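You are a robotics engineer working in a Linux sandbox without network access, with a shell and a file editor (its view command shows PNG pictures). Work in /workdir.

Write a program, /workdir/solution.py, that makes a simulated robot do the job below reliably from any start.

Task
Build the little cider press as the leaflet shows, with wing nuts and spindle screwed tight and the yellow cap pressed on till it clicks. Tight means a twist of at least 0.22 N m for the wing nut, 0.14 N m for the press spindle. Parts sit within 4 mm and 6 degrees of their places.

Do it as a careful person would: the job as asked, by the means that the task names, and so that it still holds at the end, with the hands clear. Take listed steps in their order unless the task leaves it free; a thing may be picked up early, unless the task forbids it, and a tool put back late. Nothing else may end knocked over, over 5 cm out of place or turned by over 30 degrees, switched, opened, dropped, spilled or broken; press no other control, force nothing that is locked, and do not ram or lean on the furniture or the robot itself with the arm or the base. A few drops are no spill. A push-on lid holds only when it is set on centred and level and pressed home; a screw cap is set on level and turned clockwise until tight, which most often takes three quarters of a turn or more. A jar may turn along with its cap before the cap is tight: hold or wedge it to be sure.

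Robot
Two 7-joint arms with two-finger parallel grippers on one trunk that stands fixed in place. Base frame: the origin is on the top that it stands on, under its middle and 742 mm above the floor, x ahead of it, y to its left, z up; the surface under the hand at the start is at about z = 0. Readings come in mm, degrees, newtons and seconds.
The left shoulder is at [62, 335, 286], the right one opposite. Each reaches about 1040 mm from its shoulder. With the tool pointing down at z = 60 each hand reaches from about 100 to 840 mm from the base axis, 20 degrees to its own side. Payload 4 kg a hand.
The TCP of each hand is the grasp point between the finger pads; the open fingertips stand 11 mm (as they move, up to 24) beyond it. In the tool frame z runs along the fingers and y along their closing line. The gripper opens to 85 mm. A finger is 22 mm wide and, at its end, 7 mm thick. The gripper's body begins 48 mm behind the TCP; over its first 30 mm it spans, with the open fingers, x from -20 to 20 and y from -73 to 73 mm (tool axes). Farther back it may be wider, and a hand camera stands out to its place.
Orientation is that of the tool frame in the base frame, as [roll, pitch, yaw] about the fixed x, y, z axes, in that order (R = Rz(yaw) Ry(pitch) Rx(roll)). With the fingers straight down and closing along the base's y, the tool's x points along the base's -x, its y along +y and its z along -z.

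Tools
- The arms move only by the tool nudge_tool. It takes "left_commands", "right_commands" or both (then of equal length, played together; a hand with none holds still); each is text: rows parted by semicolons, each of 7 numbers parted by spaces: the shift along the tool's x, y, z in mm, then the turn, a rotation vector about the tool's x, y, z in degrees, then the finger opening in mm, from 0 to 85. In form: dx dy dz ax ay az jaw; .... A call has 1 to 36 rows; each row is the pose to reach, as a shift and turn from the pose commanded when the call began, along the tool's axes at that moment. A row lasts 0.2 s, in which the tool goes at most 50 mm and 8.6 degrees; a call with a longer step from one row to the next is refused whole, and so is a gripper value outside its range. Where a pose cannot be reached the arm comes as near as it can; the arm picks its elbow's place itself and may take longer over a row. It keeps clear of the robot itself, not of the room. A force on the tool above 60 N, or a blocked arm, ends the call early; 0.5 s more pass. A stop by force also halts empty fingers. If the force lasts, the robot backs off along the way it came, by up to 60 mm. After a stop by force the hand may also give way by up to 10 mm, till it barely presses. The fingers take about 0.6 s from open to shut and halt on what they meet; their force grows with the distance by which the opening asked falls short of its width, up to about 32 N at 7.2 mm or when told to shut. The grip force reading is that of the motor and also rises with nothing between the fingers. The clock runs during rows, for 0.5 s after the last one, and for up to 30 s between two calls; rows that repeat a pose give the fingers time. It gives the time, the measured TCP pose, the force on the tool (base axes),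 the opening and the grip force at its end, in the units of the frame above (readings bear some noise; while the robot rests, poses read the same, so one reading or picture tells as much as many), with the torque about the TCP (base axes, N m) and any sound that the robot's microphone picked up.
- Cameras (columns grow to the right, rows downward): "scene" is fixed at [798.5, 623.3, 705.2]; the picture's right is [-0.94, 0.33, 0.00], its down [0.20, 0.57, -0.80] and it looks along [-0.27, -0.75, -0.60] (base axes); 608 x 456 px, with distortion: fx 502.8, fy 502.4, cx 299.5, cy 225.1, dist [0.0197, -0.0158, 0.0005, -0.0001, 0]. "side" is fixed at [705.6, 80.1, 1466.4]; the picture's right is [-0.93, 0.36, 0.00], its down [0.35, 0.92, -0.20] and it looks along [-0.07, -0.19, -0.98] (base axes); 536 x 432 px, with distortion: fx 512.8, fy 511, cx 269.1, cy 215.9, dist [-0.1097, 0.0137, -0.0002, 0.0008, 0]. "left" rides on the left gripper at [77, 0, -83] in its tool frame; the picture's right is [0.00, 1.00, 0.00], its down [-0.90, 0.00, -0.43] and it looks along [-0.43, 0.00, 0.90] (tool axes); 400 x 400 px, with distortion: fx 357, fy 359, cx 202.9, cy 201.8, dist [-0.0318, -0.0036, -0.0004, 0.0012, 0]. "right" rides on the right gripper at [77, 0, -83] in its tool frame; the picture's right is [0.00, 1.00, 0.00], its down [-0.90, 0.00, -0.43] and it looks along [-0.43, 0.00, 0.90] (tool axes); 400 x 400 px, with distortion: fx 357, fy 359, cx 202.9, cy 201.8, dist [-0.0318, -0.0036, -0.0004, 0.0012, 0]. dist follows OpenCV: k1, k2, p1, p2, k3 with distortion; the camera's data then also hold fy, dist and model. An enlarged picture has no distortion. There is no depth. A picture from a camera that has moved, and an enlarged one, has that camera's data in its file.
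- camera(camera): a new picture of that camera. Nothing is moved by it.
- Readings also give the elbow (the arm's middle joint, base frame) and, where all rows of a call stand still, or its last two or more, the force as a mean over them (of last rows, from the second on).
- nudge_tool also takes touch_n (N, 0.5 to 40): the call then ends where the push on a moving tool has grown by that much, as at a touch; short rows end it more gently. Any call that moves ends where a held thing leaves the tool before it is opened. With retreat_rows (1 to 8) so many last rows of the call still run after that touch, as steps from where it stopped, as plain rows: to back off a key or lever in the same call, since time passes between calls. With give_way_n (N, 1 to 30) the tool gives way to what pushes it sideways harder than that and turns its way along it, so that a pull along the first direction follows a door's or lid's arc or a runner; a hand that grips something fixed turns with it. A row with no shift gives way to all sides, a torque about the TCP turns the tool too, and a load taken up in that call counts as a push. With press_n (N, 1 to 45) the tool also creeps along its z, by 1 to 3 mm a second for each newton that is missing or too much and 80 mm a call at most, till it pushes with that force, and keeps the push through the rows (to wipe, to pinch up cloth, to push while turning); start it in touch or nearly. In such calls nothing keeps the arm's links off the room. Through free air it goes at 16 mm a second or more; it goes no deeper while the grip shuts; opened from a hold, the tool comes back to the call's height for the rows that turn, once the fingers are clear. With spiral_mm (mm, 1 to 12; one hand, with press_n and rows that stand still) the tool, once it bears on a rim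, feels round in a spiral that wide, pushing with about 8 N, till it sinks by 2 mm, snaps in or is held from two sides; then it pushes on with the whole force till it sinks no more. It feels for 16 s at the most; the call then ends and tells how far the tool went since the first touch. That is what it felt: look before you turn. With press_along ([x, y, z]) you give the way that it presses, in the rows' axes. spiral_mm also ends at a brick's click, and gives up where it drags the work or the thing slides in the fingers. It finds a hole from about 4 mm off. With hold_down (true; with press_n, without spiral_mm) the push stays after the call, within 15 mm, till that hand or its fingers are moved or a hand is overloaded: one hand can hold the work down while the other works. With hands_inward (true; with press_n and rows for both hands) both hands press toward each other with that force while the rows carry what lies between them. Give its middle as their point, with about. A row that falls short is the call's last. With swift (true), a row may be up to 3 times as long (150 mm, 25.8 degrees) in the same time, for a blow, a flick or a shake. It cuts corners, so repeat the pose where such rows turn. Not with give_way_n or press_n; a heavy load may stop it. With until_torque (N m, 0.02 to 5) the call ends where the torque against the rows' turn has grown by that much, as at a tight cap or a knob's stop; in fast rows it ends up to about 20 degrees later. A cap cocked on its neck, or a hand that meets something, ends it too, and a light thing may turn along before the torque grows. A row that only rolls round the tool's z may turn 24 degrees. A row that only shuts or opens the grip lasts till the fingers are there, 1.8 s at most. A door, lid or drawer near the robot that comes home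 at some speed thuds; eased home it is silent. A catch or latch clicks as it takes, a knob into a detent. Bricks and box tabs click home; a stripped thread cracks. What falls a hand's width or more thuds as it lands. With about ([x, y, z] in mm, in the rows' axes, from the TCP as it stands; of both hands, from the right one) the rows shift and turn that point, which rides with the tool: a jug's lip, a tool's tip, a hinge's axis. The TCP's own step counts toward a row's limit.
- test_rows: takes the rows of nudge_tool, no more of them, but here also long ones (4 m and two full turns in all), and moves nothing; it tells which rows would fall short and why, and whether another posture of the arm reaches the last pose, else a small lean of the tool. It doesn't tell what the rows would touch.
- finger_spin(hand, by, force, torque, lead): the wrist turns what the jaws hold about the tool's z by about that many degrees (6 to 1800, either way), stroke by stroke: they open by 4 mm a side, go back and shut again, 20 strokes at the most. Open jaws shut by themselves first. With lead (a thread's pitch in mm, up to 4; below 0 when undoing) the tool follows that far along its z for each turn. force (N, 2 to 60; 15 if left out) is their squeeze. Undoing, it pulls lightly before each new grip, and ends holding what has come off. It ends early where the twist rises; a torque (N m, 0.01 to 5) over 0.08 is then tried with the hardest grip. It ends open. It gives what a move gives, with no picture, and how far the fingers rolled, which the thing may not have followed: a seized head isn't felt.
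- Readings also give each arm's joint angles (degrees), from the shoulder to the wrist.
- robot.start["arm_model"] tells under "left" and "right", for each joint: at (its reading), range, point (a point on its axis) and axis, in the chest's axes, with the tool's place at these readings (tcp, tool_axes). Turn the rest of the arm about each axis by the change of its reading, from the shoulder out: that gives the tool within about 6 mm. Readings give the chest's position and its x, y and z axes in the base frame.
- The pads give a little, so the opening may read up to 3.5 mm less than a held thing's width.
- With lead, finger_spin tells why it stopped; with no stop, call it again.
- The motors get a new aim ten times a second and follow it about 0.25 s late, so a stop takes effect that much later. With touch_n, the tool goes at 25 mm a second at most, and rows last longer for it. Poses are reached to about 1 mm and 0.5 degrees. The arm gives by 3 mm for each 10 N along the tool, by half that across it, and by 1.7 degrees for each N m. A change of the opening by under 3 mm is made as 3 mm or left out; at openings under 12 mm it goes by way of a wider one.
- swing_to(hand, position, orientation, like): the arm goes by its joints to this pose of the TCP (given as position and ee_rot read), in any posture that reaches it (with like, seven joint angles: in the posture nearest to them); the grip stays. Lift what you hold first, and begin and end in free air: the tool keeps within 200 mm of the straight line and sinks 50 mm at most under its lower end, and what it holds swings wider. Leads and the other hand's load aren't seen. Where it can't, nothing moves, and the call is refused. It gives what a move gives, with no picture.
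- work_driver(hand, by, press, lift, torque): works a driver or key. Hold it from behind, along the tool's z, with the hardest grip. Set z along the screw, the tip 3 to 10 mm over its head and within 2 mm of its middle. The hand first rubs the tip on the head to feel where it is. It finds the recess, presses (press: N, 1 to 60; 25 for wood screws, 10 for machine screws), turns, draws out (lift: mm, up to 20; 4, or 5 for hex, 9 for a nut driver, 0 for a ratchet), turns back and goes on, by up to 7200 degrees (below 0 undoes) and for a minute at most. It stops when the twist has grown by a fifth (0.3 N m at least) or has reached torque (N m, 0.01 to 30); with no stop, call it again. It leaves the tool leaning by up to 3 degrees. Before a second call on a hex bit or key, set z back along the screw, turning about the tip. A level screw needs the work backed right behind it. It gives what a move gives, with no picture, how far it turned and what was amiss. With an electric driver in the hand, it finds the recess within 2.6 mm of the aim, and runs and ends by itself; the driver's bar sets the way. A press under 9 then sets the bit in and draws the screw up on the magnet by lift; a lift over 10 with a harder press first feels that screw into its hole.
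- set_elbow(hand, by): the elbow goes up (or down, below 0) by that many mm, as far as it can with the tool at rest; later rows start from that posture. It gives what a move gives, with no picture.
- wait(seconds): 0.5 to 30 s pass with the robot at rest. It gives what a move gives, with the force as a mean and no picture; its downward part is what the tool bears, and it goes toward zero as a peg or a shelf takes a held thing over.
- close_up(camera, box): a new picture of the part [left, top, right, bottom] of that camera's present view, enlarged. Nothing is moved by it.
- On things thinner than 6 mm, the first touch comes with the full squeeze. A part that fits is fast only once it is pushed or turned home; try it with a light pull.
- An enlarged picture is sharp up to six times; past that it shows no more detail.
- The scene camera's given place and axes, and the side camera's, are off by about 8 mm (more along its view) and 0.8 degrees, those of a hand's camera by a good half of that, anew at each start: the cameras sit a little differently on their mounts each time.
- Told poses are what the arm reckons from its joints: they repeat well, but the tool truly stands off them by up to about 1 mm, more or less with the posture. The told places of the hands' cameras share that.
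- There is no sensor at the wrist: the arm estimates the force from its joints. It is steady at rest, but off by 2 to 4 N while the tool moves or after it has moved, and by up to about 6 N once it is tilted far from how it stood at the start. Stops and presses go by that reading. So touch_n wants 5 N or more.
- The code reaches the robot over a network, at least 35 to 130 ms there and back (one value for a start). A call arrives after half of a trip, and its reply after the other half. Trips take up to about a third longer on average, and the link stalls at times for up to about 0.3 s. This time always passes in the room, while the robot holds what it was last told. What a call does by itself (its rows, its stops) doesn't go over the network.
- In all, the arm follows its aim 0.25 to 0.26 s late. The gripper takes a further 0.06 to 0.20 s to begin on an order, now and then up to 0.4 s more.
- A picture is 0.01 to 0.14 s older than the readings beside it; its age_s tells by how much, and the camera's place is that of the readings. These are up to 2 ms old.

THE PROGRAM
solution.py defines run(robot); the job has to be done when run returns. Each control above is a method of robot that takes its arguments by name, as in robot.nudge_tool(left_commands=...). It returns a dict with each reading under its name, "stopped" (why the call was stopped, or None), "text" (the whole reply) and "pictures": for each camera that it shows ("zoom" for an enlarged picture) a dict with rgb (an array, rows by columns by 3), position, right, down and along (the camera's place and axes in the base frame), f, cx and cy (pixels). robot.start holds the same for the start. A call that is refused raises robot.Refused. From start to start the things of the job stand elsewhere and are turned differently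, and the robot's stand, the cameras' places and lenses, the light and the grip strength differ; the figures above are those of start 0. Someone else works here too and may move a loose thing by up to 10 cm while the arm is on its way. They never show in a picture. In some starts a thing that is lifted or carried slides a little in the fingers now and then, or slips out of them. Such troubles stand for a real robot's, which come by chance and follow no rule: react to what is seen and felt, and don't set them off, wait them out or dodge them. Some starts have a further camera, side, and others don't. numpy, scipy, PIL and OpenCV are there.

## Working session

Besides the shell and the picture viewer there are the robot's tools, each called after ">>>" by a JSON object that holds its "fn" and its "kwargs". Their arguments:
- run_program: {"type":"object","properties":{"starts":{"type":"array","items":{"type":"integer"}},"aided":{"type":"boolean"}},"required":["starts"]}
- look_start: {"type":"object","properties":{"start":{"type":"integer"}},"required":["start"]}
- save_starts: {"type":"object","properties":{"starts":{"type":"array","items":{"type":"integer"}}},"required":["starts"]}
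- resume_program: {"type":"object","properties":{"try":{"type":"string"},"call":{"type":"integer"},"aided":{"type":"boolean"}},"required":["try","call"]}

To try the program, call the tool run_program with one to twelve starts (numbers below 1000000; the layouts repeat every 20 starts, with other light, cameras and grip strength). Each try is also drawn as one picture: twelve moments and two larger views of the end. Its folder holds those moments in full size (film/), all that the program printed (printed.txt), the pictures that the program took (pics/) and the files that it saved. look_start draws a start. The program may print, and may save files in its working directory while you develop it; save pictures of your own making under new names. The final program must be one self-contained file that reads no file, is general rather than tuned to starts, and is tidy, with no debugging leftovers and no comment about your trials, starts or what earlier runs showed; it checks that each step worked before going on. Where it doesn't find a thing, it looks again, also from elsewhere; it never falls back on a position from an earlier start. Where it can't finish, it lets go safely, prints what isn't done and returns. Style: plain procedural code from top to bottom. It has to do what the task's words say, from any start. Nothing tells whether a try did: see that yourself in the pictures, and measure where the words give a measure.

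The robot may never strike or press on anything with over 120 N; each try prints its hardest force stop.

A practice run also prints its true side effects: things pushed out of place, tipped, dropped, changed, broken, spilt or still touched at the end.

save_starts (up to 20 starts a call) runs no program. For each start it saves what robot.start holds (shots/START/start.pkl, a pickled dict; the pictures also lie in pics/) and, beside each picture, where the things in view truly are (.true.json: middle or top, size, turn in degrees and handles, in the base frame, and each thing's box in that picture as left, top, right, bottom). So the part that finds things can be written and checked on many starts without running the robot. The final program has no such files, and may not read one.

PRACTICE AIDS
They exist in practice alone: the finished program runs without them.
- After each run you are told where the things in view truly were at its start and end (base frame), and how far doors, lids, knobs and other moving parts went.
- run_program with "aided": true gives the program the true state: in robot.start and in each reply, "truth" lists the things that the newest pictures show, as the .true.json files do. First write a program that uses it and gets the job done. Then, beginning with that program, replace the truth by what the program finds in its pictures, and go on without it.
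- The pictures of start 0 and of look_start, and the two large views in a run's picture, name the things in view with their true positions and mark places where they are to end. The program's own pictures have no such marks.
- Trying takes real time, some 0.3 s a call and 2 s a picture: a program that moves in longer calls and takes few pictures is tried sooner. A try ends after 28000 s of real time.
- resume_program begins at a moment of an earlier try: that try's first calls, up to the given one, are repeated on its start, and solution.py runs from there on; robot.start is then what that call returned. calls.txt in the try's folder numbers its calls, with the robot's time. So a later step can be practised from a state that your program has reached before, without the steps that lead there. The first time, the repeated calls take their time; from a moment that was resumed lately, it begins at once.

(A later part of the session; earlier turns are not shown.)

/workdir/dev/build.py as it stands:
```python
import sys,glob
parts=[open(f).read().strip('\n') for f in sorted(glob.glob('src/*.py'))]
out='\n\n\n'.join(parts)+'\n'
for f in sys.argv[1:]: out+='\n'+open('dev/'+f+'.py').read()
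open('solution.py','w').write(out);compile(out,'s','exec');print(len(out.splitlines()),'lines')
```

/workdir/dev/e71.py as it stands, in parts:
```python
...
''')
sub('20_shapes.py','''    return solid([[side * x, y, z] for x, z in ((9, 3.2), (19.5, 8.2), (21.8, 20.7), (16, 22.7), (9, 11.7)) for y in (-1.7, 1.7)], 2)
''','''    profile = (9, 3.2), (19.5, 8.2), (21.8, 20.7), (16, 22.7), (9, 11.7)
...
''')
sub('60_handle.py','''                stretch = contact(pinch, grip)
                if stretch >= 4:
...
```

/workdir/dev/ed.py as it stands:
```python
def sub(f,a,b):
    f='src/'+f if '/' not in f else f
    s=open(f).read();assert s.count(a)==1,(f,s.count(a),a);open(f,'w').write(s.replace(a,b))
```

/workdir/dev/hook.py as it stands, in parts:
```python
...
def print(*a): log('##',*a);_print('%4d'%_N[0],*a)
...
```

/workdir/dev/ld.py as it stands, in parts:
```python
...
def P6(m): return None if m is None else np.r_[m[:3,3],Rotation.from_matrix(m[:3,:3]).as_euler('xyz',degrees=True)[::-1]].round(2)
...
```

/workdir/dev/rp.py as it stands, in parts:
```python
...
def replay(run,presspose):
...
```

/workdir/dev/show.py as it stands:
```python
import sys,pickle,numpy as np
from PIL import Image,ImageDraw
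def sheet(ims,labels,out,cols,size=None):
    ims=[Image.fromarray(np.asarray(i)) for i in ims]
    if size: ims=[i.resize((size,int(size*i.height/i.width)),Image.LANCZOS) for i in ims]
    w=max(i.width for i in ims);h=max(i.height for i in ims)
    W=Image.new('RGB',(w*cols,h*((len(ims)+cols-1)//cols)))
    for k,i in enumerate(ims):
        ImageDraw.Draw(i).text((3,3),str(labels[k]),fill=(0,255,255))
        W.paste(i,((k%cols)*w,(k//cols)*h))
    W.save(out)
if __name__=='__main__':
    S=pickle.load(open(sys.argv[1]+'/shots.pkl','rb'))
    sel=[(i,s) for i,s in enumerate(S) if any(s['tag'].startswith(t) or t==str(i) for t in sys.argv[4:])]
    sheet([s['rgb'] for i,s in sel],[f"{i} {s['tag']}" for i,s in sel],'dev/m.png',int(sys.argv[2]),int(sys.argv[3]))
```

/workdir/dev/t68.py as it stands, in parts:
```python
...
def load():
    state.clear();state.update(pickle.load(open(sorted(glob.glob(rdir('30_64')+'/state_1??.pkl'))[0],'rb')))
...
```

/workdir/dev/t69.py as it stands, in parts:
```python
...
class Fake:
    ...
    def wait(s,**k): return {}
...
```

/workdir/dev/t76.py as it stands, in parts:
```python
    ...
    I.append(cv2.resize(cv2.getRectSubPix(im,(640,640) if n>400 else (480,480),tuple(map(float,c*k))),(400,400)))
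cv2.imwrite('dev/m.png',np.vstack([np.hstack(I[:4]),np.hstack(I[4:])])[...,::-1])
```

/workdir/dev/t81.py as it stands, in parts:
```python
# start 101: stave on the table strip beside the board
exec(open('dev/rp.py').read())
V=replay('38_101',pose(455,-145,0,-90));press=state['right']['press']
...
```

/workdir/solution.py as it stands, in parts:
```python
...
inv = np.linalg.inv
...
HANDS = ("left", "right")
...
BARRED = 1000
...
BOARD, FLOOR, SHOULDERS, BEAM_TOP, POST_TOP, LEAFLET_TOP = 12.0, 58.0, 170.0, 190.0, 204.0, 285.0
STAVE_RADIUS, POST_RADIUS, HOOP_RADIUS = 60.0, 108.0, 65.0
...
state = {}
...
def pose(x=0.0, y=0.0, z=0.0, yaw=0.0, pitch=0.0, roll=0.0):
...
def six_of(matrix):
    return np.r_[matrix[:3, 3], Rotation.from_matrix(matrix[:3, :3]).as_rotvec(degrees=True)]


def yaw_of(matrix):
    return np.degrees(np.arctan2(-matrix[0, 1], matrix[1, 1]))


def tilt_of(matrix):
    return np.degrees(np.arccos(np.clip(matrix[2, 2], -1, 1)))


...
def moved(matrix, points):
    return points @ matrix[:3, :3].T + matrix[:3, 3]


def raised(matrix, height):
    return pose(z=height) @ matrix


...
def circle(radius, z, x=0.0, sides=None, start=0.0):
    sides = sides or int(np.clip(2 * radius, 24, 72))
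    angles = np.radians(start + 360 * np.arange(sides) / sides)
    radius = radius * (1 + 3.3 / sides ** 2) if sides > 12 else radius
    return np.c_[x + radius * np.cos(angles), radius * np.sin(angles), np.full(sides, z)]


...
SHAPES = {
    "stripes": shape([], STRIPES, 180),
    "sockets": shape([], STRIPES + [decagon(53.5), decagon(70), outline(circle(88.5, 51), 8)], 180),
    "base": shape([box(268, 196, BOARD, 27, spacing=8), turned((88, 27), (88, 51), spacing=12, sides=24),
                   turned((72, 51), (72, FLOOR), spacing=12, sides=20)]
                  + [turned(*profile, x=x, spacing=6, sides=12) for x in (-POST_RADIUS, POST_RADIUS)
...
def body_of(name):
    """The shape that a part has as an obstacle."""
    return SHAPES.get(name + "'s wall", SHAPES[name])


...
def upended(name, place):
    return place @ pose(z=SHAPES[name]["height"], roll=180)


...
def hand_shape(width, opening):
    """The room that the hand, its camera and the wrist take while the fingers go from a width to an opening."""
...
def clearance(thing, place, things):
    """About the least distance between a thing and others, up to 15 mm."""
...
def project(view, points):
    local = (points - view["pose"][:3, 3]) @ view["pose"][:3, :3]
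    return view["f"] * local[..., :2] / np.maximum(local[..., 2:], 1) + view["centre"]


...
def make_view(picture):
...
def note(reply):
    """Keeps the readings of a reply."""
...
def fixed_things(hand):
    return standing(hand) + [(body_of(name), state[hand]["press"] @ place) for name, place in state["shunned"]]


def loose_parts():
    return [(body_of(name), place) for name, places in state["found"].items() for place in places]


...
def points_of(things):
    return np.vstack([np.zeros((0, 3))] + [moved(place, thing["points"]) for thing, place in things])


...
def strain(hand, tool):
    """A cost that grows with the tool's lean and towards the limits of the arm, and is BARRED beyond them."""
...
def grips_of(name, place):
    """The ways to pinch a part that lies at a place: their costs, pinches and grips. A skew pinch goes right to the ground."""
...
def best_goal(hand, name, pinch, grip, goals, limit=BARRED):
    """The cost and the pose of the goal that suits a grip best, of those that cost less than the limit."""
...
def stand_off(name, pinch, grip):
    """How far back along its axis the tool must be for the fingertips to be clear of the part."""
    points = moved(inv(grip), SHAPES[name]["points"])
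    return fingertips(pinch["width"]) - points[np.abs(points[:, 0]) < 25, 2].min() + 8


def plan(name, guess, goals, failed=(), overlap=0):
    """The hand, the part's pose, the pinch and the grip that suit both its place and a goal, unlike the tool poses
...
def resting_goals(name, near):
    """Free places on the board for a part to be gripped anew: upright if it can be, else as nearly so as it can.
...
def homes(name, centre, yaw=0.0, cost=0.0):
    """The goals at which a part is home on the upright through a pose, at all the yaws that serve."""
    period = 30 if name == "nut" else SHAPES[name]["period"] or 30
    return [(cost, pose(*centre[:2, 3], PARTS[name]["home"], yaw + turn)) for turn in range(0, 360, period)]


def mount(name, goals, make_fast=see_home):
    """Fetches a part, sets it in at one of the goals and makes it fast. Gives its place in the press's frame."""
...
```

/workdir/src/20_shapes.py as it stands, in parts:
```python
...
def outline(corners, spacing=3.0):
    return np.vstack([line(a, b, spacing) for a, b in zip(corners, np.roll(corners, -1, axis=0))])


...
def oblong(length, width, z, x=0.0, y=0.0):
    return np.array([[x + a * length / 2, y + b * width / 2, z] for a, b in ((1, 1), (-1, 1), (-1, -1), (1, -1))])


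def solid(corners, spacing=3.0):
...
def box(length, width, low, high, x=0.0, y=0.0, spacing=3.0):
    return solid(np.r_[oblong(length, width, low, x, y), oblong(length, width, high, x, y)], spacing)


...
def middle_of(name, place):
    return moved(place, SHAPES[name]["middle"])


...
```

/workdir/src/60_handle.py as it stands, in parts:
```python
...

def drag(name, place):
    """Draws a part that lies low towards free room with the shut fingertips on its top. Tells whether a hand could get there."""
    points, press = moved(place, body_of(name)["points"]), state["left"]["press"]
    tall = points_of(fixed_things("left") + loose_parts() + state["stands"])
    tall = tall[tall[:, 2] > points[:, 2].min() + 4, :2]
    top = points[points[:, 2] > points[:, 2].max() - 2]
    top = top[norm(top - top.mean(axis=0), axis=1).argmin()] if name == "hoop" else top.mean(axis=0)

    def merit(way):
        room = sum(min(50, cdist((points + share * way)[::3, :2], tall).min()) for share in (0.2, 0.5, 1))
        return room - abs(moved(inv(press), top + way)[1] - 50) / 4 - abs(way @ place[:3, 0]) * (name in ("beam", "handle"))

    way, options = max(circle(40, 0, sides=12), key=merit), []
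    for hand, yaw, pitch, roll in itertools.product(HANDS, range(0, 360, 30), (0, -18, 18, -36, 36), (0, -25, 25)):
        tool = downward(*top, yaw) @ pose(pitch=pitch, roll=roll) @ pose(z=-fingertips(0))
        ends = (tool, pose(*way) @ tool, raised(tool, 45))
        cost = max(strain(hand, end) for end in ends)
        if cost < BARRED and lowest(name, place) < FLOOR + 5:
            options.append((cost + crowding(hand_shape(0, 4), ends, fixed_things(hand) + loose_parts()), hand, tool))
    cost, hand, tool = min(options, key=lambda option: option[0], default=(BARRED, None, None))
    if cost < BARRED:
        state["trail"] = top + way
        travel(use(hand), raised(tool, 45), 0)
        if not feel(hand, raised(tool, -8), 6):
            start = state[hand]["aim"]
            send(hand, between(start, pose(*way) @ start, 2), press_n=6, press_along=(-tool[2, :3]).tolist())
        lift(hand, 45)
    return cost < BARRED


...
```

```bash
cd /workdir && cat > dev/t82.py <<'E'
exec(open('dev/ld.py').read())
S,P=pickle.load(open('dev/s101.pkl','rb'));state.update(S);press=state['left']['press']
print([ (n,P6(p)) for n,p in state['shunned']]); print(SHAPES['table']['points'].min(0),SHAPES['table']['points'].max(0), SHAPES["stave's stand"]['points'].min(0),SHAPES["stave's stand"]['points'].max(0))
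socket=pose(yaw=36)@pose(60,yaw=90);goals=homes('stave',socket,yaw_of(socket))
for ov in (0,4):
    for tag,g in (('home',goals),('rest',resting_goals('stave',P))):
        t=time.time();w=plan('stave',P,g,[],ov);print(ov,tag,None if w is None else (w[0],P6(w[1]@w[3]),w[2]),round(time.time()-t))
for place in (P,upended('stave',P)):
  for cost,pinch,grip in grips_of('stave',place):
    tool=place@grip;st=strain('right',tool)
    if st<BARRED and abs(grip[2,3]-98)<12:
        way=[tool@pose(z=-b) for b in np.linspace(0,stand_off('stave',pinch,grip)+35,3)]
        room=hand_shape(pinch['width'],pinch['width']+9)
        print(round(cost,1),pinch['width'],P6(tool),'lean',round(180-tilt_of(tool)),'strain',round(st,1),round(strain('right',way[-1]),1),round(strain('right',raised(tool,60)),1),'self',round(clearance(room,tool,[(body_of('stave'),place)]),1),'fixed',round(min(clearance(room,t,fixed_things('right')) for t in way),1),'loose',round(min(clearance(room,t,loose_parts()) for t in way),1),'stands',round(clearance(room,tool,state['stands']),1),'goal',round(best_goal('right','stave',pinch,grip,goals)[0],1))
E
timeout 500 python3 dev/t82.py | head -70; sed -n 200,243p solution.py
```

```text
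[('table', array([0., 0., 0., 0., 0., 0.]))]
[-1500. -1500.   -50.] [1500. 1500.   12.] [-22. -23.   0.] [22. 23. 15.]
0 home None 1
0 rest None 5
4 home None 1
4 rest None 5
10.3 30 [ 687.13 -452.54   25.85  -88.44   49.78 -178.81] lean 50 strain 13.3 1000 13.1 self 2.2 fixed -9.4 loose 15.0 stands -2.9 goal 1000
7.7 30 [ 687.19 -459.84   27.14  -88.66   41.78 -178.97] lean 42 strain 11.2 1000 11.2 self 2.2 fixed -5.8 loose 15.0 stands -0.7 goal 33.1
10.3 30 [ 687.1  -451.84   27.14  -88.66   41.78 -178.97] lean 42 strain 10.9 1000 10.9 self 2.2 fixed -5.9 loose 15.0 stands -0.8 goal 1000
5.7 30 [ 687.23 -464.73   27.95  -88.83   33.78 -179.07] lean 34 strain 9.0 10.1 9.2 self 2.2 fixed -5.7 loose 15.0 stands -0.2 goal 35.1
7.7 30 [ 687.16 -458.73   27.95  -88.83   33.78 -179.07] lean 34 strain 8.8 10.0 9.0 self 2.2 fixed -5.8 loose 15.0 stands 0.0 goal 37.0
10.3 30 [ 687.07 -450.73   27.95  -88.83   33.78 -179.07] lean 34 strain 8.5 9.8 8.7 self 2.2 fixed -5.9 loose 15.0 stands -0.1 goal 1000
5.7 30 [ 687.19 -463.24   28.25  -88.97   25.78 -179.15] lean 26 strain 6.6 7.6 7.0 self 2.2 fixed -5.8 loose 15.0 stands 1.3 goal 1000
7.7 30 [ 687.12 -457.24   28.25  -88.97   25.78 -179.15] lean 26 strain 6.4 7.4 6.8 self 2.2 fixed -5.8 loose 15.0 stands 0.8 goal 1000
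10.3 30 [ 687.03 -449.24   28.25  -88.97   25.78 -179.15] lean 26 strain 6.2 7.2 6.5 self 2.2 fixed -5.9 loose 15.0 stands 0.8 goal 1000
5.7 30 [ 687.16 -461.4    28.05  -89.1    17.79 -179.19] lean 18 strain 4.3 5.1 4.9 self 2.2 fixed -5.8 loose 15.0 stands 1.4 goal 1000
7.7 30 [ 687.09 -455.4    28.05  -89.1    17.79 -179.19] lean 18 strain 4.2 5.0 4.7 self 2.2 fixed -5.9 loose 15.0 stands 1.5 goal 1000
10.3 30 [ 687.   -447.41   28.05  -89.1    17.79 -179.19] lean 18 strain 4.2 4.8 4.5 self 2.2 fixed -6.0 loose 15.0 stands 1.0 goal 1000
4.3 30 [ 687.17 -463.25   27.35  -89.21    9.79 -179.22] lean 10 strain 3.2 3.2 3.2 self 2.3 fixed -5.9 loose 15.0 stands 1.7 goal 1000
5.7 30 [ 687.12 -459.25   27.35  -89.21    9.79 -179.22] lean 10 strain 3.2 3.2 3.2 self 2.3 fixed -5.9 loose 15.0 stands 1.5 goal 1000
7.7 30 [ 687.06 -453.25   27.35  -89.21    9.79 -179.22] lean 10 strain 3.2 3.2 3.2 self 2.3 fixed -6.0 loose 15.0 stands 1.5 goal 1000
10.3 30 [ 686.97 -445.25   27.35  -89.21    9.79 -179.22] lean 10 strain 3.2 3.2 3.3 self 2.3 fixed -6.1 loose 15.0 stands 1.4 goal 1000
0.5 30 [ 687.18 -464.83   26.15  -89.32    1.79 -179.23] lean 2 strain 0.5 0.5 0.5 self 2.3 fixed -5.8 loose 15.0 stands 1.7 goal 1000
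4.3 30 [ 687.14 -460.83   26.15  -89.32    1.79 -179.23] lean 2 strain 0.5 0.5 0.5 self 2.3 fixed -5.9 loose 15.0 stands 1.6 goal 1000
5.7 30 [ 687.09 -456.83   26.15  -89.32    1.79 -179.23] lean 2 strain 0.5 0.5 0.5 self 2.3 fixed -5.9 loose 15.0 stands 1.6 goal 1000
7.7 30 [ 687.02 -450.83   26.15  -89.32    1.79 -179.23] lean 2 strain 0.5 0.5 0.5 self 2.3 fixed -6.0 loose 15.0 stands 1.5 goal 1000
10.3 30 [ 686.93 -442.83   26.15  -89.32    1.79 -179.23] lean 2 strain 0.5 0.5 0.6 self 2.3 fixed -6.1 loose 15.0 stands 1.4 goal 1000
0.2 30 [ 687.15 -462.18   26.87  -89.43   -6.21 -179.23] lean 6 strain 3.4 3.4 3.3 self 2.3 fixed -5.8 loose 15.0 stands 1.3 goal 1000
4.3 30 [ 687.11 -458.18   26.87  -89.43   -6.21 -179.23] lean 6 strain 3.4 3.4 3.3 self 2.3 fixed -5.8 loose 15.0 stands 1.4 goal 1000
5.7 30 [ 687.06 -454.18   26.87  -89.43   -6.21 -179.23] lean 6 strain 3.4 3.4 3.4 self 2.3 fixed -5.9 loose 15.0 stands 1.2 goal 1000
7.7 30 [ 687.   -448.18   26.87  -89.43   -6.21 -179.23] lean 6 strain 3.4 3.4 3.4 self 2.3 fixed -6.0 loose 15.0 stands 1.4 goal 1000
0.0 30 [ 687.13 -459.36   27.8   -89.54  -14.21 -179.21] lean 14 strain 4.8 4.7 4.7 self 2.3 fixed -5.8 loose 15.0 stands 1.2 goal 1000
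4.3 30 [ 687.08 -455.36   27.8   -89.54  -14.21 -179.21] lean 14 strain 4.8 4.8 4.7 self 2.3 fixed -5.8 loose 15.0 stands 1.6 goal 1000
5.7 30 [ 687.04 -451.36   27.8   -89.54  -14.21 -179.21] lean 14 strain 4.8 4.8 4.7 self 2.3 fixed -5.9 loose 15.0 stands 1.2 goal 1000
7.7 30 [ 686.97 -445.36   27.8   -89.54  -14.21 -179.21] lean 14 strain 4.8 4.8 4.7 self 2.3 fixed -5.9 loose 15.0 stands 0.9 goal 1000
0.0 30 [ 687.11 -456.42   28.23  -89.66  -22.21 -179.17] lean 22 strain 6.2 6.1 6.0 self 2.2 fixed -5.7 loose 15.0 stands 1.3 goal 1000
4.3 30 [ 687.06 -452.42   28.23  -89.66  -22.21 -179.17] lean 22 strain 6.2 6.1 6.0 self 2.2 fixed -5.8 loose 15.0 stands 0.7 goal 1000
5.7 30 [ 687.02 -448.42   28.23  -89.66  -22.21 -179.17] lean 22 strain 6.2 6.1 6.1 self 2.2 fixed -5.8 loose 15.0 stands 1.2 goal 1000
7.7 30 [ 686.95 -442.42   28.23  -89.66  -22.21 -179.17] lean 22 strain 6.2 6.2 6.1 self 2.2 fixed -5.9 loose 15.0 stands 0.9 goal 1000
0.0 30 [ 687.09 -453.41   28.15  -89.79  -30.21 -179.11] lean 30 strain 7.5 7.5 7.4 self 2.2 fixed -5.7 loose 15.0 stands 0.1 goal 1000
4.3 30 [ 687.04 -449.41   28.15  -89.79  -30.21 -179.11] lean 30 strain 7.5 7.5 7.4 self 2.2 fixed -5.8 loose 15.0 stands 0.7 goal 1000
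5.7 30 [ 687.   -445.41   28.15  -89.79  -30.21 -179.11] lean 30 strain 7.5 7.5 7.4 self 2.2 fixed -5.8 loose 15.0 stands 0.0 goal 1000
0.0 30 [ 687.07 -450.41   27.56  -89.95  -38.21 -179.02] lean 38 strain 8.8 8.7 8.7 self 2.2 fixed -5.7 loose 15.0 stands -0.8 goal 1000
4.3 30 [ 687.03 -446.41   27.56  -89.95  -38.21 -179.02] lean 38 strain 8.8 8.8 8.7 self 2.2 fixed -5.7 loose 15.0 stands -0.8 goal 1000
5.7 30 [ 686.98 -442.41   27.56  -89.95  -38.21 -179.02] lean 38 strain 8.8 8.8 8.7 self 2.2 fixed -5.8 loose 15.0 stands -0.8 goal 1000
0.0 30 [ 687.06 -447.45   26.49  -90.15  -46.21 -178.89] lean 46 strain 10.1 10.0 9.9 self 2.2 fixed -5.8 loose 15.0 stands -1.7 goal 1000
4.3 30 [ 687.02 -443.45   26.49  -90.15  -46.21 -178.89] lean 46 strain 10.1 10.0 9.9 self 2.2 fixed -5.8 loose 15.0 stands -2.5 goal 1000
0.0 30 [ 687.06 -444.62   24.94  -90.41  -54.21 -178.68] lean 54 strain 11.5 11.2 11.3 self 2.2 fixed -5.7 loose 15.0 stands -9.4 goal 1000
0.0 30 [ 687.06 -444.62   24.94   89.59   54.21  178.68] lean 54 strain 9.0 8.8 9.0 self 2.2 fixed -24.9 loose 6.3 stands -9.7 goal 1000
0.0 30 [ 687.06 -447.45   26.49   89.85   46.21  178.89] lean 46 strain 7.8 7.8 7.8 self 2.2 fixed -6.4 loose 12.4 stands -9.7 goal 1000
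4.3 30 [ 687.02 -443.45   26.49   89.85   46.21  178.89] lean 46 strain 7.8 7.8 7.8 self 2.2 fixed -6.4 loose 11.4 stands -9.7 goal 1000
0.0 30 [ 687.07 -450.41   27.56   90.05   38.21  179.02] lean 38 strain 6.8 6.8 6.8 self 2.2 fixed -5.7 loose 15.0 stands -3.0 goal 1000
4.3 30 [ 687.03 -446.41   27.56   90.05   38.21  179.02] lean 38 strain 6.8 6.8 6.8 self 2.2 fixed -5.7 loose 15.0 stands -1.7 goal 1000
5.7 30 [ 686.98 -442.41   27.56   90.05   38.21  179.02] lean 38 strain 6.8 6.8 6.8 self 2.2 fixed -5.8 loose 15.0 stands -0.8 goal 1000
0.0 30 [ 687.09 -453.41   28.15   90.21   30.21  179.11] lean 30 strain 5.8 5.8 5.8 self 2.2 fixed -5.7 loose 15.0 stands 0.1 goal 1000
4.3 30 [ 687.04 -449.41   28.15   90.21   30.21  179.11] lean 30 strain 5.8 5.8 5.8 self 2.2 fixed -5.8 loose 15.0 stands 0.7 goal 1000
5.7 30 [ 687.   -445.41   28.15   90.21   30.21  179.11] lean 30 strain 5.8 5.8 5.8 self 2.2 fixed -5.8 loose 15.0 stands 0.0 goal 1000
0.0 30 [ 687.11 -456.42   28.23   90.34   22.21  179.17] lean 22 strain 5.0 5.0 5.1 self 2.2 fixed -5.7 loose 15.0 stands 1.3 goal 1000
4.3 30 [ 687.06 -452.42   28.23   90.34   22.21  179.17] lean 22 strain 5.0 5.0 5.1 self 2.2 fixed -5.8 loose 15.0 stands 0.7 goal 1000
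5.7 30 [ 687.02 -448.42   28.23   90.34   22.21  179.17] lean 22 strain 5.0 5.0 5.1 self 2.2 fixed -5.8 loose 15.0 stands 1.2 goal 1000
7.7 30 [ 686.95 -442.42   28.23   90.34   22.21  179.17] lean 22 strain 5.0 5.0 5.1 self 2.2 fixed -5.9 loose 15.0 stands 0.9 goal 1000
0.0 30 [ 687.13 -459.36   27.8    90.46   14.21  179.21] lean 14 strain 4.4 4.4 4.5 self 2.3 fixed -5.8 loose 15.0 stands 1.2 goal 1000
4.3 30 [ 687.08 -455.36   27.8    90.46   14.21  179.21] lean 14 strain 4.4 4.4 4.5 self 2.3 fixed -5.8 loose 15.0 stands 1.6 goal 1000
5.7 30 [ 687.04 -451.36   27.8    90.46   14.21  179.21] lean 14 strain 4.4 4.4 4.5 self 2.3 fixed -5.9 loose 15.0 stands 1.2 goal 1000
7.7 30 [ 686.97 -445.36   27.8    90.46   14.21  179.21] lean 14 strain 4.3 4.4 4.4 self 2.3 fixed -5.9 loose 15.0 stands 0.9 goal 1000
0.2 30 [ 687.15 -462.18   26.87   90.57    6.21  179.23] lean 6 strain 3.8 3.8 3.8 self 2.3 fixed -5.8 loose 15.0 stands 1.3 goal 1000
4.3 30 [ 687.11 -458.18   26.87   90.57    6.21  179.23] lean 6 strain 3.8 3.8 3.8 self 2.3 fixed -5.8 loose 15.0 stands 1.4 goal 1000
5.7 30 [ 687.06 -454.18   26.87   90.57    6.21  179.23] lean 6 strain 3.8 3.8 3.8 self 2.3 fixed -5.9 loose 15.0 stands 1.2 goal 1000
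7.7 30 [ 687.   -448.18   26.87   90.57    6.21  179.23] lean 6 strain 3.7 3.8 3.8 self 2.3 fixed -6.0 loose 15.0 stands 1.4 goal 1000
0.5 30 [ 687.18 -464.83   26.15   90.68   -1.79  179.23] lean 2 strain 1.6 1.6 1.6 self 2.3 fixed -5.8 loose 15.0 stands 1.7 goal 1000


def wing(side):
    profile = (9, 3.2), (19.5, 8.2), (21.8, 20.7), (16, 22.7), (9, 11.7)
    return solid([[side * x, y, z] for x, z in profile for y in (-1.7, 1.7)], 2)


def decagon(apothem):
    return outline(circle(apothem / np.cos(np.pi / 10), FLOOR - 0.3, sides=10, start=18), 8)


STRIPES = [outline(oblong(80, 2.45, FLOOR, y=15 * k), 8) for k in range(-2, 3)]
SHAPES = {
    "stripes": shape([], STRIPES, 180),
    "sockets": shape([], STRIPES + [decagon(53.5), decagon(70), outline(circle(88.5, 51), 8)], 180),
    "base": shape([box(268, 196, BOARD, 27, spacing=8), turned((88, 27), (88, 51), spacing=12, sides=24),
                   turned((72, 51), (72, FLOOR), spacing=12, sides=20)]
                  + [turned(*profile, x=x, spacing=6, sides=12) for x in (-POST_RADIUS, POST_RADIUS)
                     for profile in (((8, 27), (8, SHOULDERS)), ((5, SHOULDERS), (5, POST_TOP)))]),
    "table": shape([box(3000, 3000, -50, 0, spacing=3000), box(860, 320, -50, BOARD, y=50, spacing=3000)]),
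    "leaflet's space": shape([solid(np.r_[oblong(640, 300, 0, y=-280), oblong(640, 215, 285, y=-322)], 40)],
                             [line((-320, -130 - 0.3 * z, z), (320, -130 - 0.3 * z, z), 30) for z in range(45, 286, 60)]
                             + [line((-320, y, 285), (320, y, 285), 40) for y in range(-415, -215, 40)]),
    "leaflet": shape([], [outline(np.array([[210, 0, 2], [-210, 0, 2], [-210, -143, 265], [210, -143, 265]]), 8)]),
    "leaflet's wall": shape([solid([[x, y, z] for x in (-212, 212) for y, z in ((2, 0), (-143, 270), (-160, 0))], 15)],
                            [line((-212, -0.53 * z, z), (212, -0.53 * z, z), 25) for z in range(30, 270, 40)]),
    "stave": shape([solid(np.vstack([oblong(29.4, width, z) for width, z in ((8, 0), (12, 2), (12, 103), (8, 105))]), 4)],
                   period=180),
    "stave's stand": shape([box(44, 46, 0, 15, spacing=8)]),
    "hoop": shape([turned((75, 0), (71.5, 23), spacing=6)], [outline(circle(57.8, 23), 6)]),
    "hoop's wall": shape([solid(moved(pose(yaw=yaw), np.r_[oblong(14, 34, 0, 65), oblong(14, 34, 23, 65)]), 9)
                          for yaw in range(0, 360, 30)]),
    "plate": shape([turned((52, 0), (52, 14), spacing=5), turned((8, 14), (8, 54), (5, 58))]),
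    "block": shape([box(68, 40, 0, 53.5, spacing=5), turned((15, 53.5), (15, 55.5))], period=180),
    "beam": shape([box(256, 34, 0, 20, spacing=6)],
                  [outline(circle(r, 20, x)) for r, x in ((5.35, -POST_RADIUS), (6.75, 0), (5.35, POST_RADIUS))], 180),
    "nut": shape([turned((10, 0), (10, 12)), wing(1), wing(-1)], [outline(circle(5.3, 12))], 180),
    "spindle": shape([turned((6, 0), (6, 55.5)), turned((15.9, 55.5), (15.9, 71.5)), box(11.8, 11.8, 71.5, 85.7, spacing=2),
                      turned((4, 85.7), (4, 94.2), (2.8, 95.4))], period=90),
    "spindle's stand": shape([turned((18, 0), (18, 40), spacing=8)]),
    "handle": shape([box(31.4, 23.4, 0, 14, spacing=2.5), box(58, 13, 3, 11, 45, spacing=6), box(58, 13, 3, 11, -45, spacing=6)],
                    [outline(oblong(13.4, 13.4, 14), 2.5)], 180),
    "cap": shape([turned((11, 0), (11, 14), (6.3, 17.3), (3, 18))]),
}
```

```bash
cd /workdir; sed -n 146,200p solution.py; cat dev/x23.py; cat dev/ed.py; grep -n "860\|50) / \|y=50\|y=60" solution.py; cat > dev/t83.py <<'E'
exec(open('dev/rp.py').read())
V=replay('38_101',pose(455,-145,0,-90));press=state['right']['press']
ims=[]
for k in (368,362,421):
    v=V(k,'right');im=cv2.resize(v['rgb'],None,fx=1.25,fy=1.25)
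    for y,z,col in ((210,12,(0,255,255)),(242,0,(0,255,0)),(255,0,(255,0,255)),(265,0,(0,0,255))):
        for p in project(v,moved(press,np.array([[x,y,z] for x in range(100,440,10)]))): cv2.circle(im,tuple(np.round(p*1.25).astype(int).tolist()),1,col,-1)
    ims.append(im)
sheet(ims,[368,362,421],'dev/m.png',3)
E
timeout 200 python3 dev/t83.py
```

```text
# A list of things holds pairs of shape and pose.

def line(a, b, spacing=3.0):
    a, b = np.array(a, float), np.array(b, float)
    count = max(1, round(norm(b - a) / spacing))
    return np.array([[*a + (b - a) * (k + 0.5) / count, *(b - a) / norm(b - a), 0, 0, 1, 0, 0, 0] for k in range(count)])


def outline(corners, spacing=3.0):
    return np.vstack([line(a, b, spacing) for a, b in zip(corners, np.roll(corners, -1, axis=0))])


def circle(radius, z, x=0.0, sides=None, start=0.0):
    sides = sides or int(np.clip(2 * radius, 24, 72))
    angles = np.radians(start + 360 * np.arange(sides) / sides)
    radius = radius * (1 + 3.3 / sides ** 2) if sides > 12 else radius
    return np.c_[x + radius * np.cos(angles), radius * np.sin(angles), np.full(sides, z)]


def oblong(length, width, z, x=0.0, y=0.0):
    return np.array([[x + a * length / 2, y + b * width / 2, z] for a, b in ((1, 1), (-1, 1), (-1, -1), (1, -1))])


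def solid(corners, spacing=3.0):
    corners = np.array(corners, float)
    hull = ConvexHull(corners)
    rows = []
    for face, neighbours in enumerate(hull.neighbors):
        for k, other in enumerate(neighbours):
            first, second = hull.equations[[face, other], :3]
            if other > face and first @ second < 0.99999:
                a, b = corners[np.delete(hull.simplices[face], k)]
                rows += [[*row[:6], *first, *second] for row in line(a, b, spacing)]
    return {"planes": np.unique(hull.equations.round(5), axis=0), "edges": np.array(rows), "corners": corners}


def box(length, width, low, high, x=0.0, y=0.0, spacing=3.0):
    return solid(np.r_[oblong(length, width, low, x, y), oblong(length, width, high, x, y)], spacing)


def turned(*profile, x=0.0, spacing=3.0, sides=None):
    """A round solid from pairs of radius and height."""
    sides = sides or int(np.clip(2 * profile[0][0], 24, 72))
    return solid(np.vstack([circle(radius, z, x, sides) for radius, z in profile]), spacing)


def shape(solids, marks=(), period=0):
    """period is the turn after which it looks the same, 0 for a round thing."""
    edges = np.vstack([*marks] + [part["edges"] for part in solids])
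    points = np.vstack([edges[:, :3]] + [part["corners"] for part in solids])
    middle = (points.min(axis=0) + points.max(axis=0)) / 2
    points = points[np.unique(np.floor(points / 2.5), axis=0, return_index=True)[1]]
    return {"solids": solids, "edges": edges, "points": points, "period": period,
            "height": 2 * middle[2], "middle": middle, "radius": norm(points - middle, axis=1).max()}


_todo=[]
_feel=feel;_mh=measure_hold
def _slip(hand):
    arm=state[hand];log('FORCED SLIP',arm['load'],_M(arm['load'],held_pose(hand)))
    for j in (arm['pinch']['width']+9,0): note(state['robot'].nudge_tool(**{hand+'_commands':'; '.join([f'0 0 0 0 0 0 {j}']*2)}))
    check_load(hand)
def measure_hold(hand):
    if _todo and _todo[0]=='hover': _todo.pop(0);_slip(hand)
    return _mh(hand)
def feel(hand,target,force=8):
    if force==7 and _todo and _todo[0]=='mid':
        _todo.pop(0);_feel(hand,raised(state[hand]['aim'],-15),7);_slip(hand)
    return _feel(hand,target,force)
def build():
    load_state(state['robot'],'/workdir/runs/030_start63/state_129.pkl');_GUARD[:]=[900,260]
    for h in HANDS: state[h]['jaw']=85
    sockets = [pose(yaw=yaw) @ pose(STAVE_RADIUS, yaw=90) for yaw in (180, 216, 252, 144, 288, 108, 324, 0, 72, 36)]
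    for how in ('mid','hover'):
        _todo[:]=[how]
        goals = [goal for rank, socket in enumerate(sockets) for goal in homes("stave", socket, yaw_of(socket), 4 * rank)]
        stave = mount("stave", goals);print(how,P6(stave))
        sockets = [socket for socket in sockets if gap(socket, stave) > 10]
def begin(robot):
    state.update(robot=robot)
def sub(f,a,b):
    f='src/'+f if '/' not in f else f
    s=open(f).read();assert s.count(a)==1,(f,s.count(a),a);open(f,'w').write(s.replace(a,b))
219:    "table": shape([box(3000, 3000, -50, 0, spacing=3000), box(860, 320, -50, BOARD, y=50, spacing=3000)]),
697:            + (max(0, turn - 70) + max(0, swing - 50)) / 25 + max(0, turn - 135) / 2 + max(0, crossing - 150) / 20)
1088:        places = spot(views, name, press @ pose(y=60), (480, 210), count=count)
1271:    costs = (norm(spots - middle_of(name, inv(press) @ near)[:2], axis=1) / 50 + np.abs(spots[:, 1] - 50) / 30
1312:        return room - abs(moved(inv(press), top + way)[1] - 50) / 4 - abs(way @ place[:3, 0]) * (name in ("beam", "handle"))
right True [ 456.48 -144.53    0.    -90.06    0.      0.  ]
left True [ 454.44 -144.46    0.    -89.91    0.      0.  ]
```

View /workdir/dev/m.png

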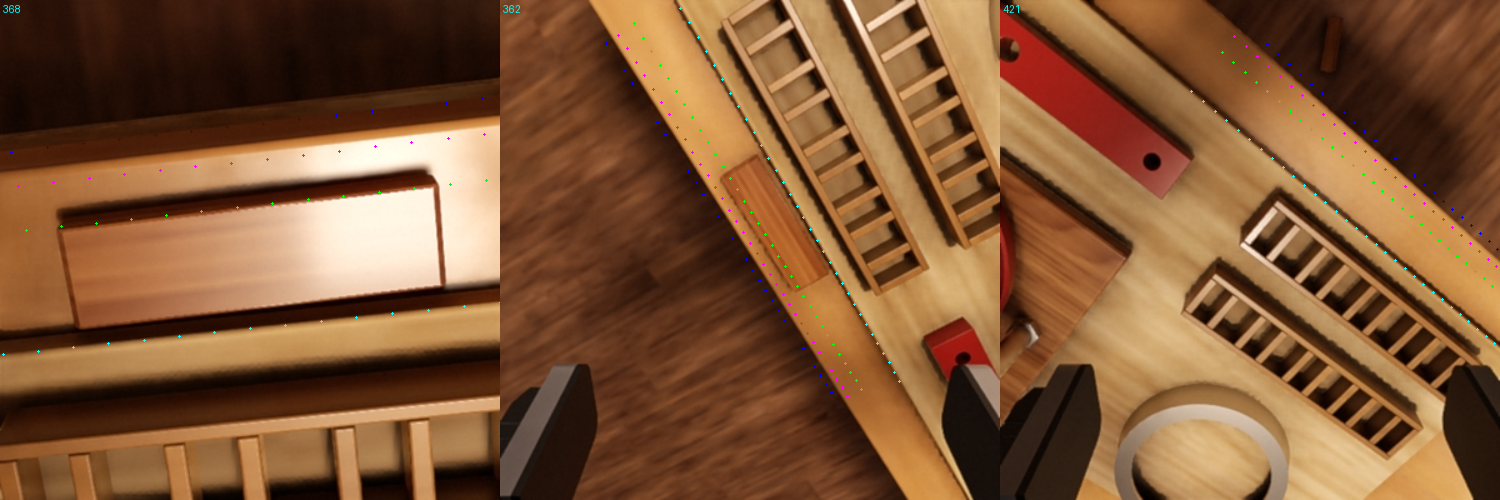

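```bash
cd /workdir && cat > dev/e80.py <<'E'
from ed import sub
sub('20_shapes.py','STRIPES = [','RIM = oblong(860, 320, BOARD, y=50)\nSTRIPES = [')
sub('20_shapes.py','box(860, 320, -50, BOARD, y=50, spacing=3000)','solid(np.r_[RIM - [0, 0, BOARD + 50], RIM], 3000)')
sub('60_handle.py','''def drag(name, place):
    """Draws a part that lies low towards free room with the shut fingertips on its top. Tells whether a hand could get there."""
    points, press = moved(place, body_of(name)["points"]), state["left"]["press"]
    tall = points_of(fixed_things("left") + loose_parts() + state["stands"])
''','''def overhang(point):
    """How far outside the board's rim a point lies."""
    point = moved(inv(state["left"]["press"]), point)
    return np.maximum(point - RIM.max(axis=0), RIM.min(axis=0) - point)[:2].max()


def within_bounds(point, way):
    """As much of a way as a point can go without getting far out from the board, where the table may end."""
    limit = max(34, overhang(point))
    return way * max(share for share in np.linspace(0, 1, 41) if overhang(point + share * way) <= limit)


def drag(name, place):
    """Draws a part that lies low towards free room with the shut fingertips on its top. Tells whether a hand could get there."""
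    points, press = moved(place, body_of(name)["points"]), state["left"]["press"]
    tall = np.r_[points_of(fixed_things("left") + loose_parts() + state["stands"]), moved(press, outline(RIM, 5)[:, :3])]
''')
sub('60_handle.py','''    way, options = max(circle(40, 0, sides=12), key=merit), []
''','''    way, options = max((within_bounds(middle_of(name, place), way) for way in circle(40, 0, sides=12)), key=merit), []
''')
E
PYTHONPATH=dev python3 dev/e80.py && diff -r src old/src_038; sed -n 722,760p solution.py; sed -n 840,858p solution.py
cat > dev/t84.py <<'E'
exec(open('dev/ld.py').read())
S,P=pickle.load(open('dev/s101.pkl','rb'));state.update(S);press=state['left']['press']
old={};exec('\n'.join(open(f).read() for f in sorted(glob.glob('old/src_038/*.py'))),old)
print('table same',np.allclose(old['SHAPES']['table']['points'],SHAPES['table']['points']),all(np.allclose(a['planes'],b['planes']) for a,b in zip(old['SHAPES']['table']['solids'],SHAPES['table']['solids'])))
class Stop(Exception): pass
def stop(*a): raise Stop
travel=use=stop;old['travel']=old['use']=stop;old['state'].update(state)
socket=pose(yaw=36)@pose(60,yaw=90);goals=homes('stave',socket,yaw_of(socket))
def way_of(g,name,P):
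    g['state']['trail']=None
    try: g['drag'](name,P)
    except Stop: pass
    pts=moved(P,body_of(name)['points']);top=pts[pts[:,2]>pts[:,2].max()-2].mean(0)
    return None if g['state']['trail'] is None else g['state']['trail']-top
flat=lambda x,y,yaw,z:press@pose(x,y,z+6,yaw)@pose(roll=90)@pose(z=-52.5)
for tag,Q in [('101',P),('touching',flat(263,225.2,90,0)),('mid',flat(100,228,90,0)),('skew',flat(150,232,83,0)),('end',flat(446,50,0,0)),('back',flat(250,-126,90,0)),('between racks',flat(300,138,90,12)),('by base',flat(0,115,90,12)),('far',flat(263,250,90,0))]:
    a,b=way_of(old,'stave',Q),way_of(globals(),'stave',Q);R=press[:3,:3].T
    ok=lambda Q:'home' if plan('stave',Q,goals) else 'rest' if plan('stave',Q,resting_goals('stave',Q)) else None
    print(tag,'before',ok(Q),'old',None if a is None else (R@a).round(),'new',None if b is None else ((R@b).round(),round(overhang(middle_of('stave',Q)+b),1),ok(pose(*b)@Q)),flush=True)
E
timeout 500 python3 dev/t84.py
```

```text
diff -r src/20_shapes.py old/src_038/20_shapes.py
69d68
< RIM = oblong(860, 320, BOARD, y=50)
78c77
<     "table": shape([box(3000, 3000, -50, 0, spacing=3000), solid(np.r_[RIM - [0, 0, BOARD + 50], RIM], 3000)]),
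---
>     "table": shape([box(3000, 3000, -50, 0, spacing=3000), box(860, 320, -50, BOARD, y=50, spacing=3000)]),
diff -r src/60_handle.py old/src_038/60_handle.py
139,150d138
< def overhang(point):
<     """How far outside the board's rim a point lies."""
<     point = moved(inv(state["left"]["press"]), point)
<     return np.maximum(point - RIM.max(axis=0), RIM.min(axis=0) - point)[:2].max()
< 
< 
< def within_bounds(point, way):
<     """As much of a way as a point can go without getting far out from the board, where the table may end."""
<     limit = max(34, overhang(point))
<     return way * max(share for share in np.linspace(0, 1, 41) if overhang(point + share * way) <= limit)
< 
< 
154c142
<     tall = np.r_[points_of(fixed_things("left") + loose_parts() + state["stands"]), moved(press, outline(RIM, 5)[:, :3])]
---
>     tall = points_of(fixed_things("left") + loose_parts() + state["stands"])
163c151
<     way, options = max((within_bounds(middle_of(name, place), way) for way in circle(40, 0, sides=12)), key=merit), []
---
>     way, options = max(circle(40, 0, sides=12), key=merit), []

def between(start, end, step=45.0):
    """Poses along the straight way, the last of them the end."""
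    change = six_of(inv(start) @ end)
    count = int(max(norm(change[:3]) / step, norm(change[3:]) / 8)) + 1
    return [start @ twist(change * (k + 1) / count) for k in range(count)]


def follow(hand, poses, jaw=None):
    """Moves through free air, where the readings of the arm at rest also tell how true the kept aim is."""
    arm = state[hand]
    while poses:
        poses = between(arm["aim"], poses[0]) + poses[1:]
        reply = send(hand, poses[:21], jaw)
        if np.abs(six_of(inv(arm["aim"]) @ arm["pose"])).max() > 1.5:
            note(state["robot"].wait(seconds=0.7))
            check_load(hand)
        error, poses = six_of(inv(arm["aim"]) @ arm["pose"]), poses[21:]
        arm["aim"] = arm["aim"] @ twist(error * (1.0 if np.abs(error).max() > 1.5 else 0.3))
        if reply["stopped"]:
            raise Trouble(f"the {hand} hand was {reply['stopped']}")


def glide(hand, target, jaw=None, step=45.0):
    follow(hand, between(state[hand]["aim"], target, step), jaw)


def lift(hand, height):
    glide(hand, raised(state[hand]["aim"], np.clip(height, 0, headroom(hand, state[hand]["aim"]))), step=25)


def feel(hand, target, force=8):
    """Goes slowly to the target. Tells whether it got there without touching anything."""
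    poses = between(state[hand]["aim"], target, 4.5)
    return not any(send(hand, poses[first:first + 36], touch_n=force)["stopped"] for first in range(0, len(poses), 36))


def set_jaw(hand, jaw):
    send(hand, [state[hand]["aim"]] * 2, jaw)

def look(hand, point=None, radius=None):
    """A view from the hand's camera, enlarged to the radius about a point if one is given."""
    arm = state[hand]
    note(state["robot"].wait(seconds=0.5))
    size = arm["lens"]["rgb"].shape[0]
    corner, side = np.zeros(2), size
    if point is not None:
        view = dict(arm["lens"], pose=arm["pose"] @ arm["mount"])
        side = int(np.clip(2 * arm["lens"]["f"] * radius / norm(point - view["pose"][:3, 3]), size / 6, size))
        corner = np.clip(project(view, point) - side / 2, 0, size - side)
    left, top = corner.astype(int).tolist()
    view = make_view(state["robot"].close_up(camera=hand, box=[left, top, left + side, top + side])["pictures"]["zoom"])
    tool = view["pose"] @ inv(arm["told mount"])
    tool[:3, 3] = arm["pose"][:3, 3]
    view.update(tool=tool, pose=tool @ arm["mount"], fingers=[(finger_shape(arm["width"]), tool)])
    return view


table same True True
101 before None old [ 0. 40.  0.] new (array([ 0., 12.,  0.]), np.float64(33.9), 'home')
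touching before None old [ 0. 40.  0.] new (array([-32.,  19.,   0.]), np.float64(33.8), 'home')
mid before None old [ 0. 40.  0.] new (array([ 0., 16.,  0.]), np.float64(34.0), 'home')
skew before None old [ 0. 40.  0.] new (array([ 0., 12.,  0.]), np.float64(34.0), 'rest')
end before None old [40. -0.  0.] new (array([18., -0.,  0.]), np.float64(34.0), 'home')
back before None old [ -0. -40.   0.] new (array([ -0., -18.,   0.]), np.float64(34.0), 'home')
between racks before home old [-20. -35.   0.] new (array([-20., -35.,   0.]), np.float64(-106.6), 'home')
by base before None old None new None
far before home old [35. 20.  0.] new (array([0., 0., 0.]), np.float64(40.0), 'home')
```

```bash
cd /workdir && cat > dev/x24.py <<'E'
def build():
    robot=state['robot'];S,P=_pk.load(open('/workdir/dev/s101.pkl','rb'));state.update(S);state['robot']=robot;state['searches']=0;_GUARD[:]=[900,200]
    state['shunned']=[("table",np.eye(4))]+[("leaflet's space",pose(x)) for x in(-250,250)]
    note(robot.wait(seconds=.5))
    for h in HANDS:
        a=state[h];a.update(aim=a['pose'],jaw=85 if a['width']>80 else a['width'],load=None,lens=make_view(robot.camera(camera=h)['pictures'][h]))
        log(h,a['width'],P6(a['pose']),six_of(inv(a['told mount'])@inv(a['pose'])@a['lens']['pose']))
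    state['found']['stave']=[P];state['trail']=None
    socket=pose(yaw=36)@pose(STAVE_RADIUS,yaw=90)
    print(P6(mount('stave',homes('stave',socket,yaw_of(socket)))))
def begin(robot):
    state.update(robot=robot)
E
python3 dev/build.py hook x24
```

```text
1807 lines
```

>>> {"fn": "resume_program", "kwargs": {"try": "038_start101", "call": 371}}

```text
start 101: the program ran to its end; ended at 889 s after 77 calls; force stops 0; side effects: none; picture: runs/039_start101/film.png
truly, at the start (base frame, mm): oak stave middle [627.0, -530.0, 65.0], turned 90.0 degrees; oak stave middle [627.0, -484.0, 65.0], turned 90.0 degrees; oak stave middle [627.0, -438.0, 65.0], turned 90.0 degrees; oak stave middle [627.0, -392.0, 65.0], turned 90.0 degrees; oak stave middle [627.0, -346.0, 65.0], turned 90.0 degrees; oak stave middle [559.0, -530.0, 65.0], turned 90.0 degrees; oak stave middle [559.0, -484.0, 65.0], turned 90.0 degrees; oak stave middle [559.0, -438.0, 65.0], turned 90.0 degrees; oak stave middle [559.0, -392.0, 65.0], turned 90.0 degrees; oak stave middle [559.0, -346.0, 65.0], turned 90.0 degrees; steel hoop middle [430.0, -435.0, 24.0], turned 90.0 degrees; pressing plate middle [410.0, 85.0, 41.0], turned 90.0 degrees; pressing block middle [395.0, 220.0, 40.0], turned 90.0 degrees; cross beam middle [615.0, -145.0, 22.0], turned 90.0 degrees; press handle middle [515.0, 115.0, 19.0], turned 90.0 degrees; wing nut middle [605.0, 130.0, 24.0], turned 90.0 degrees
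truly, at the end (base frame, mm): oak stave middle [512.0, -164.0, 91.0], turned 162.0 degrees; oak stave middle [420.0, -194.0, 91.0], turned -126.0 degrees; oak stave middle [398.0, -164.0, 91.0], turned -162.0 degrees; oak stave middle [696.0, -409.0, 6.0], turned -90.0 degrees; oak stave middle [420.0, -96.0, 91.0], turned 126.0 degrees; oak stave middle [455.0, -205.0, 91.0], turned -90.0 degrees; oak stave middle [512.0, -127.0, 91.0], turned -162.0 degrees; oak stave middle [491.0, -97.0, 91.0], turned -126.0 degrees; oak stave middle [398.0, -127.0, 91.0], turned 163.0 degrees; oak stave middle [455.0, -85.0, 91.0], turned -90.0 degrees; steel hoop middle [430.0, -435.0, 24.0], turned 90.0 degrees; pressing plate middle [410.0, 85.0, 41.0], turned 90.0 degrees; pressing block middle [395.0, 220.0, 40.0], turned 90.0 degrees; cross beam middle [615.0, -145.0, 22.0], turned 90.0 degrees; press handle middle [515.0, 115.0, 19.0], turned 90.0 degrees; wing nut middle [605.0, 130.0, 24.0], turned 90.0 degrees
   8 Trying again: the stave lies where the fingers cannot get at it.
n [look(hand, point, radius)]
            ~~~~^^^^^^^^^^^^^^^^^^^^^
  File "solution.py", line 1719, in look
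    v=_look(hand,*a,**k);v['n']=len(_V);v['hand']=hand;v['width']=state[hand]['width'];_V.append(v['n']);v['by']=_who();v['call']=_N[0]
  File "solution.py", line 845, in look
    note(state["robot"].wait(seconds=0.5))
         ~~~~~~~~~~~~~~~~~~~^^^^^^^^^^^^^
  File "solution.py", line 1780, in f
    if _tm.time()-_T0>_GUARD[0] or _N[0]>_GUARD[1]: raise RuntimeError('dev guard')
                                                    ^^^^^^^^^^^^^^^^^^^^^^^^^^^^^^^
RuntimeError: dev guard
```

```bash
cd /workdir && cut -c1-260 runs/039_start101/log.txt | head -40; uptime; ps aux --sort=-%cpu | head -4 | cut -c1-150
```

```text
   2  682.5 left 85.0 [ 441.2  489.3  334.9   22.3    0.  -179.9] [-1.08  0.39 -2.21  0.13  0.13  0.11]
   3  682.5 right 85.0 [ 681.9 -383.3  199.7  108.2   -6.1  179.9] [ 2.9  -0.87 -0.42 -0.08  0.2   0.09]
   3  682.5 ===== stave real 629
   3  682.5 plan stave 2 goals None 
   3  682.5 plan stave 250 goals None cpu 5
   3  682.5 plan stave 2 goals None 
   3  682.5 plan stave 250 goals None cpu 5
   5  703.1   send feel<drag right 12 [ 685.7 -409.3   35.2    0.1    0.   179.9] e [-1.   0.  -6.7 -0.1  0.  -0.1] F [-3.2  0.1  3.4] T [ 0.18 -0.63 -0.02] w 0.0 stopped in row 12 (right hand): touch  
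   7  706.2   send lift<drag right 2 [ 698.  -409.3   77.4    0.1    0.   179.9] e [-0.7  0.   2.8 -0.1  0.  -0.1] F [-1.4  0.4  1. ] T [ 0.12 -0.38 -0.07] w 0.0   [-11.2, 58.0, -10.0, 55.9, 9.3, 66.8, 2.3]
   8  707.5 drag stave True trail [ 698.72 -409.3    12.35] 
   8  707.5 ## Trying again: the stave lies where the fingers cannot get at it.
   8  707.5 ===== stave real 665
  20  726.8 spot stave v[0, 1, 2, 3]  
  20  726.8 spot stave v[0, 1, 2, 3] 0.51[265, 242, 6, 88] cpu 19
  29  761.8 pin_down stave None v[4, 5, 6] best 0.38 raw 0.38 
  29  761.8 search stave [265. 244.  12.] False missing 1 cpu 24
  41  781.3 spot stave v[7, 8, 9, 10]  
  41  781.3 spot stave v[7, 8, 9, 10] 0.54[266, 240, 5, 90] 0.31[342, 309, 3, 89] cpu 19
  52  820.8 pin_down stave None v[11, 12, 13] best 0.00 raw 0.23 cpu 3
  52  820.8 search stave [200. 150.   0.] False missing 1 cpu 25
  64  840.8 spot stave v[14, 15, 16, 17] 0.19[357, 274, 65, 0] 
  73  858.8 pin_down stave None v[18, 19, 20] best 0.16 raw 0.17 
  73  858.8 spot stave v[14, 15, 16, 17] 0.43[267, 241, 8, 81] 0.25[416, 160, 16, 90] cpu 19
  77  888.9 Traceback (most recent call last):
  File "solution.py", line 1792, in run
    try: _run(_R(robot))
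         ~~~~^^^^^^^^^^^
  File "solution.py", line 1689, in run
    build()
    ~~~~~^^
  File "solution.py", line 1805, in build
    print(P6(mount('stave',homes('stave',socket,yaw_of(socket)))))
             ~~~~~^^^^^^^^^^^^^^^^^^^^^^^^^^^^^^^^^^^^^^^^^^^^^^
  File "solution.py", line 1648, in mount
    guess = whereabouts(name)
  File "solution.py", line 1789, in whereabouts
    return _whereabouts(name)
  File "solution.py", line 1144, in whereabouts
    if state["searches"] >= MOST_SEARCHES or search(name, point, rejected):
                                             ~~~~~~^^^^^^^^^^^^^^^^^^^^^^^
 23:10:26 up 1 day, 13:25,  0 users,  load average: 0.10, 0.16, 0.25
USER       PID %CPU %MEM    VSZ   RSS TTY      STAT START   TIME COMMAND
root     19005  0.4  0.0      0     0 ?        I    21:27   0:26 [kdamond.0]
root         1  0.4  0.3  67276 15092 ?        S<Ll Dec29   9:00 /process_api --firecracker-init --addr 0.0.0.0:2024 --max-ws-buffer-size 32768 --bloc
```

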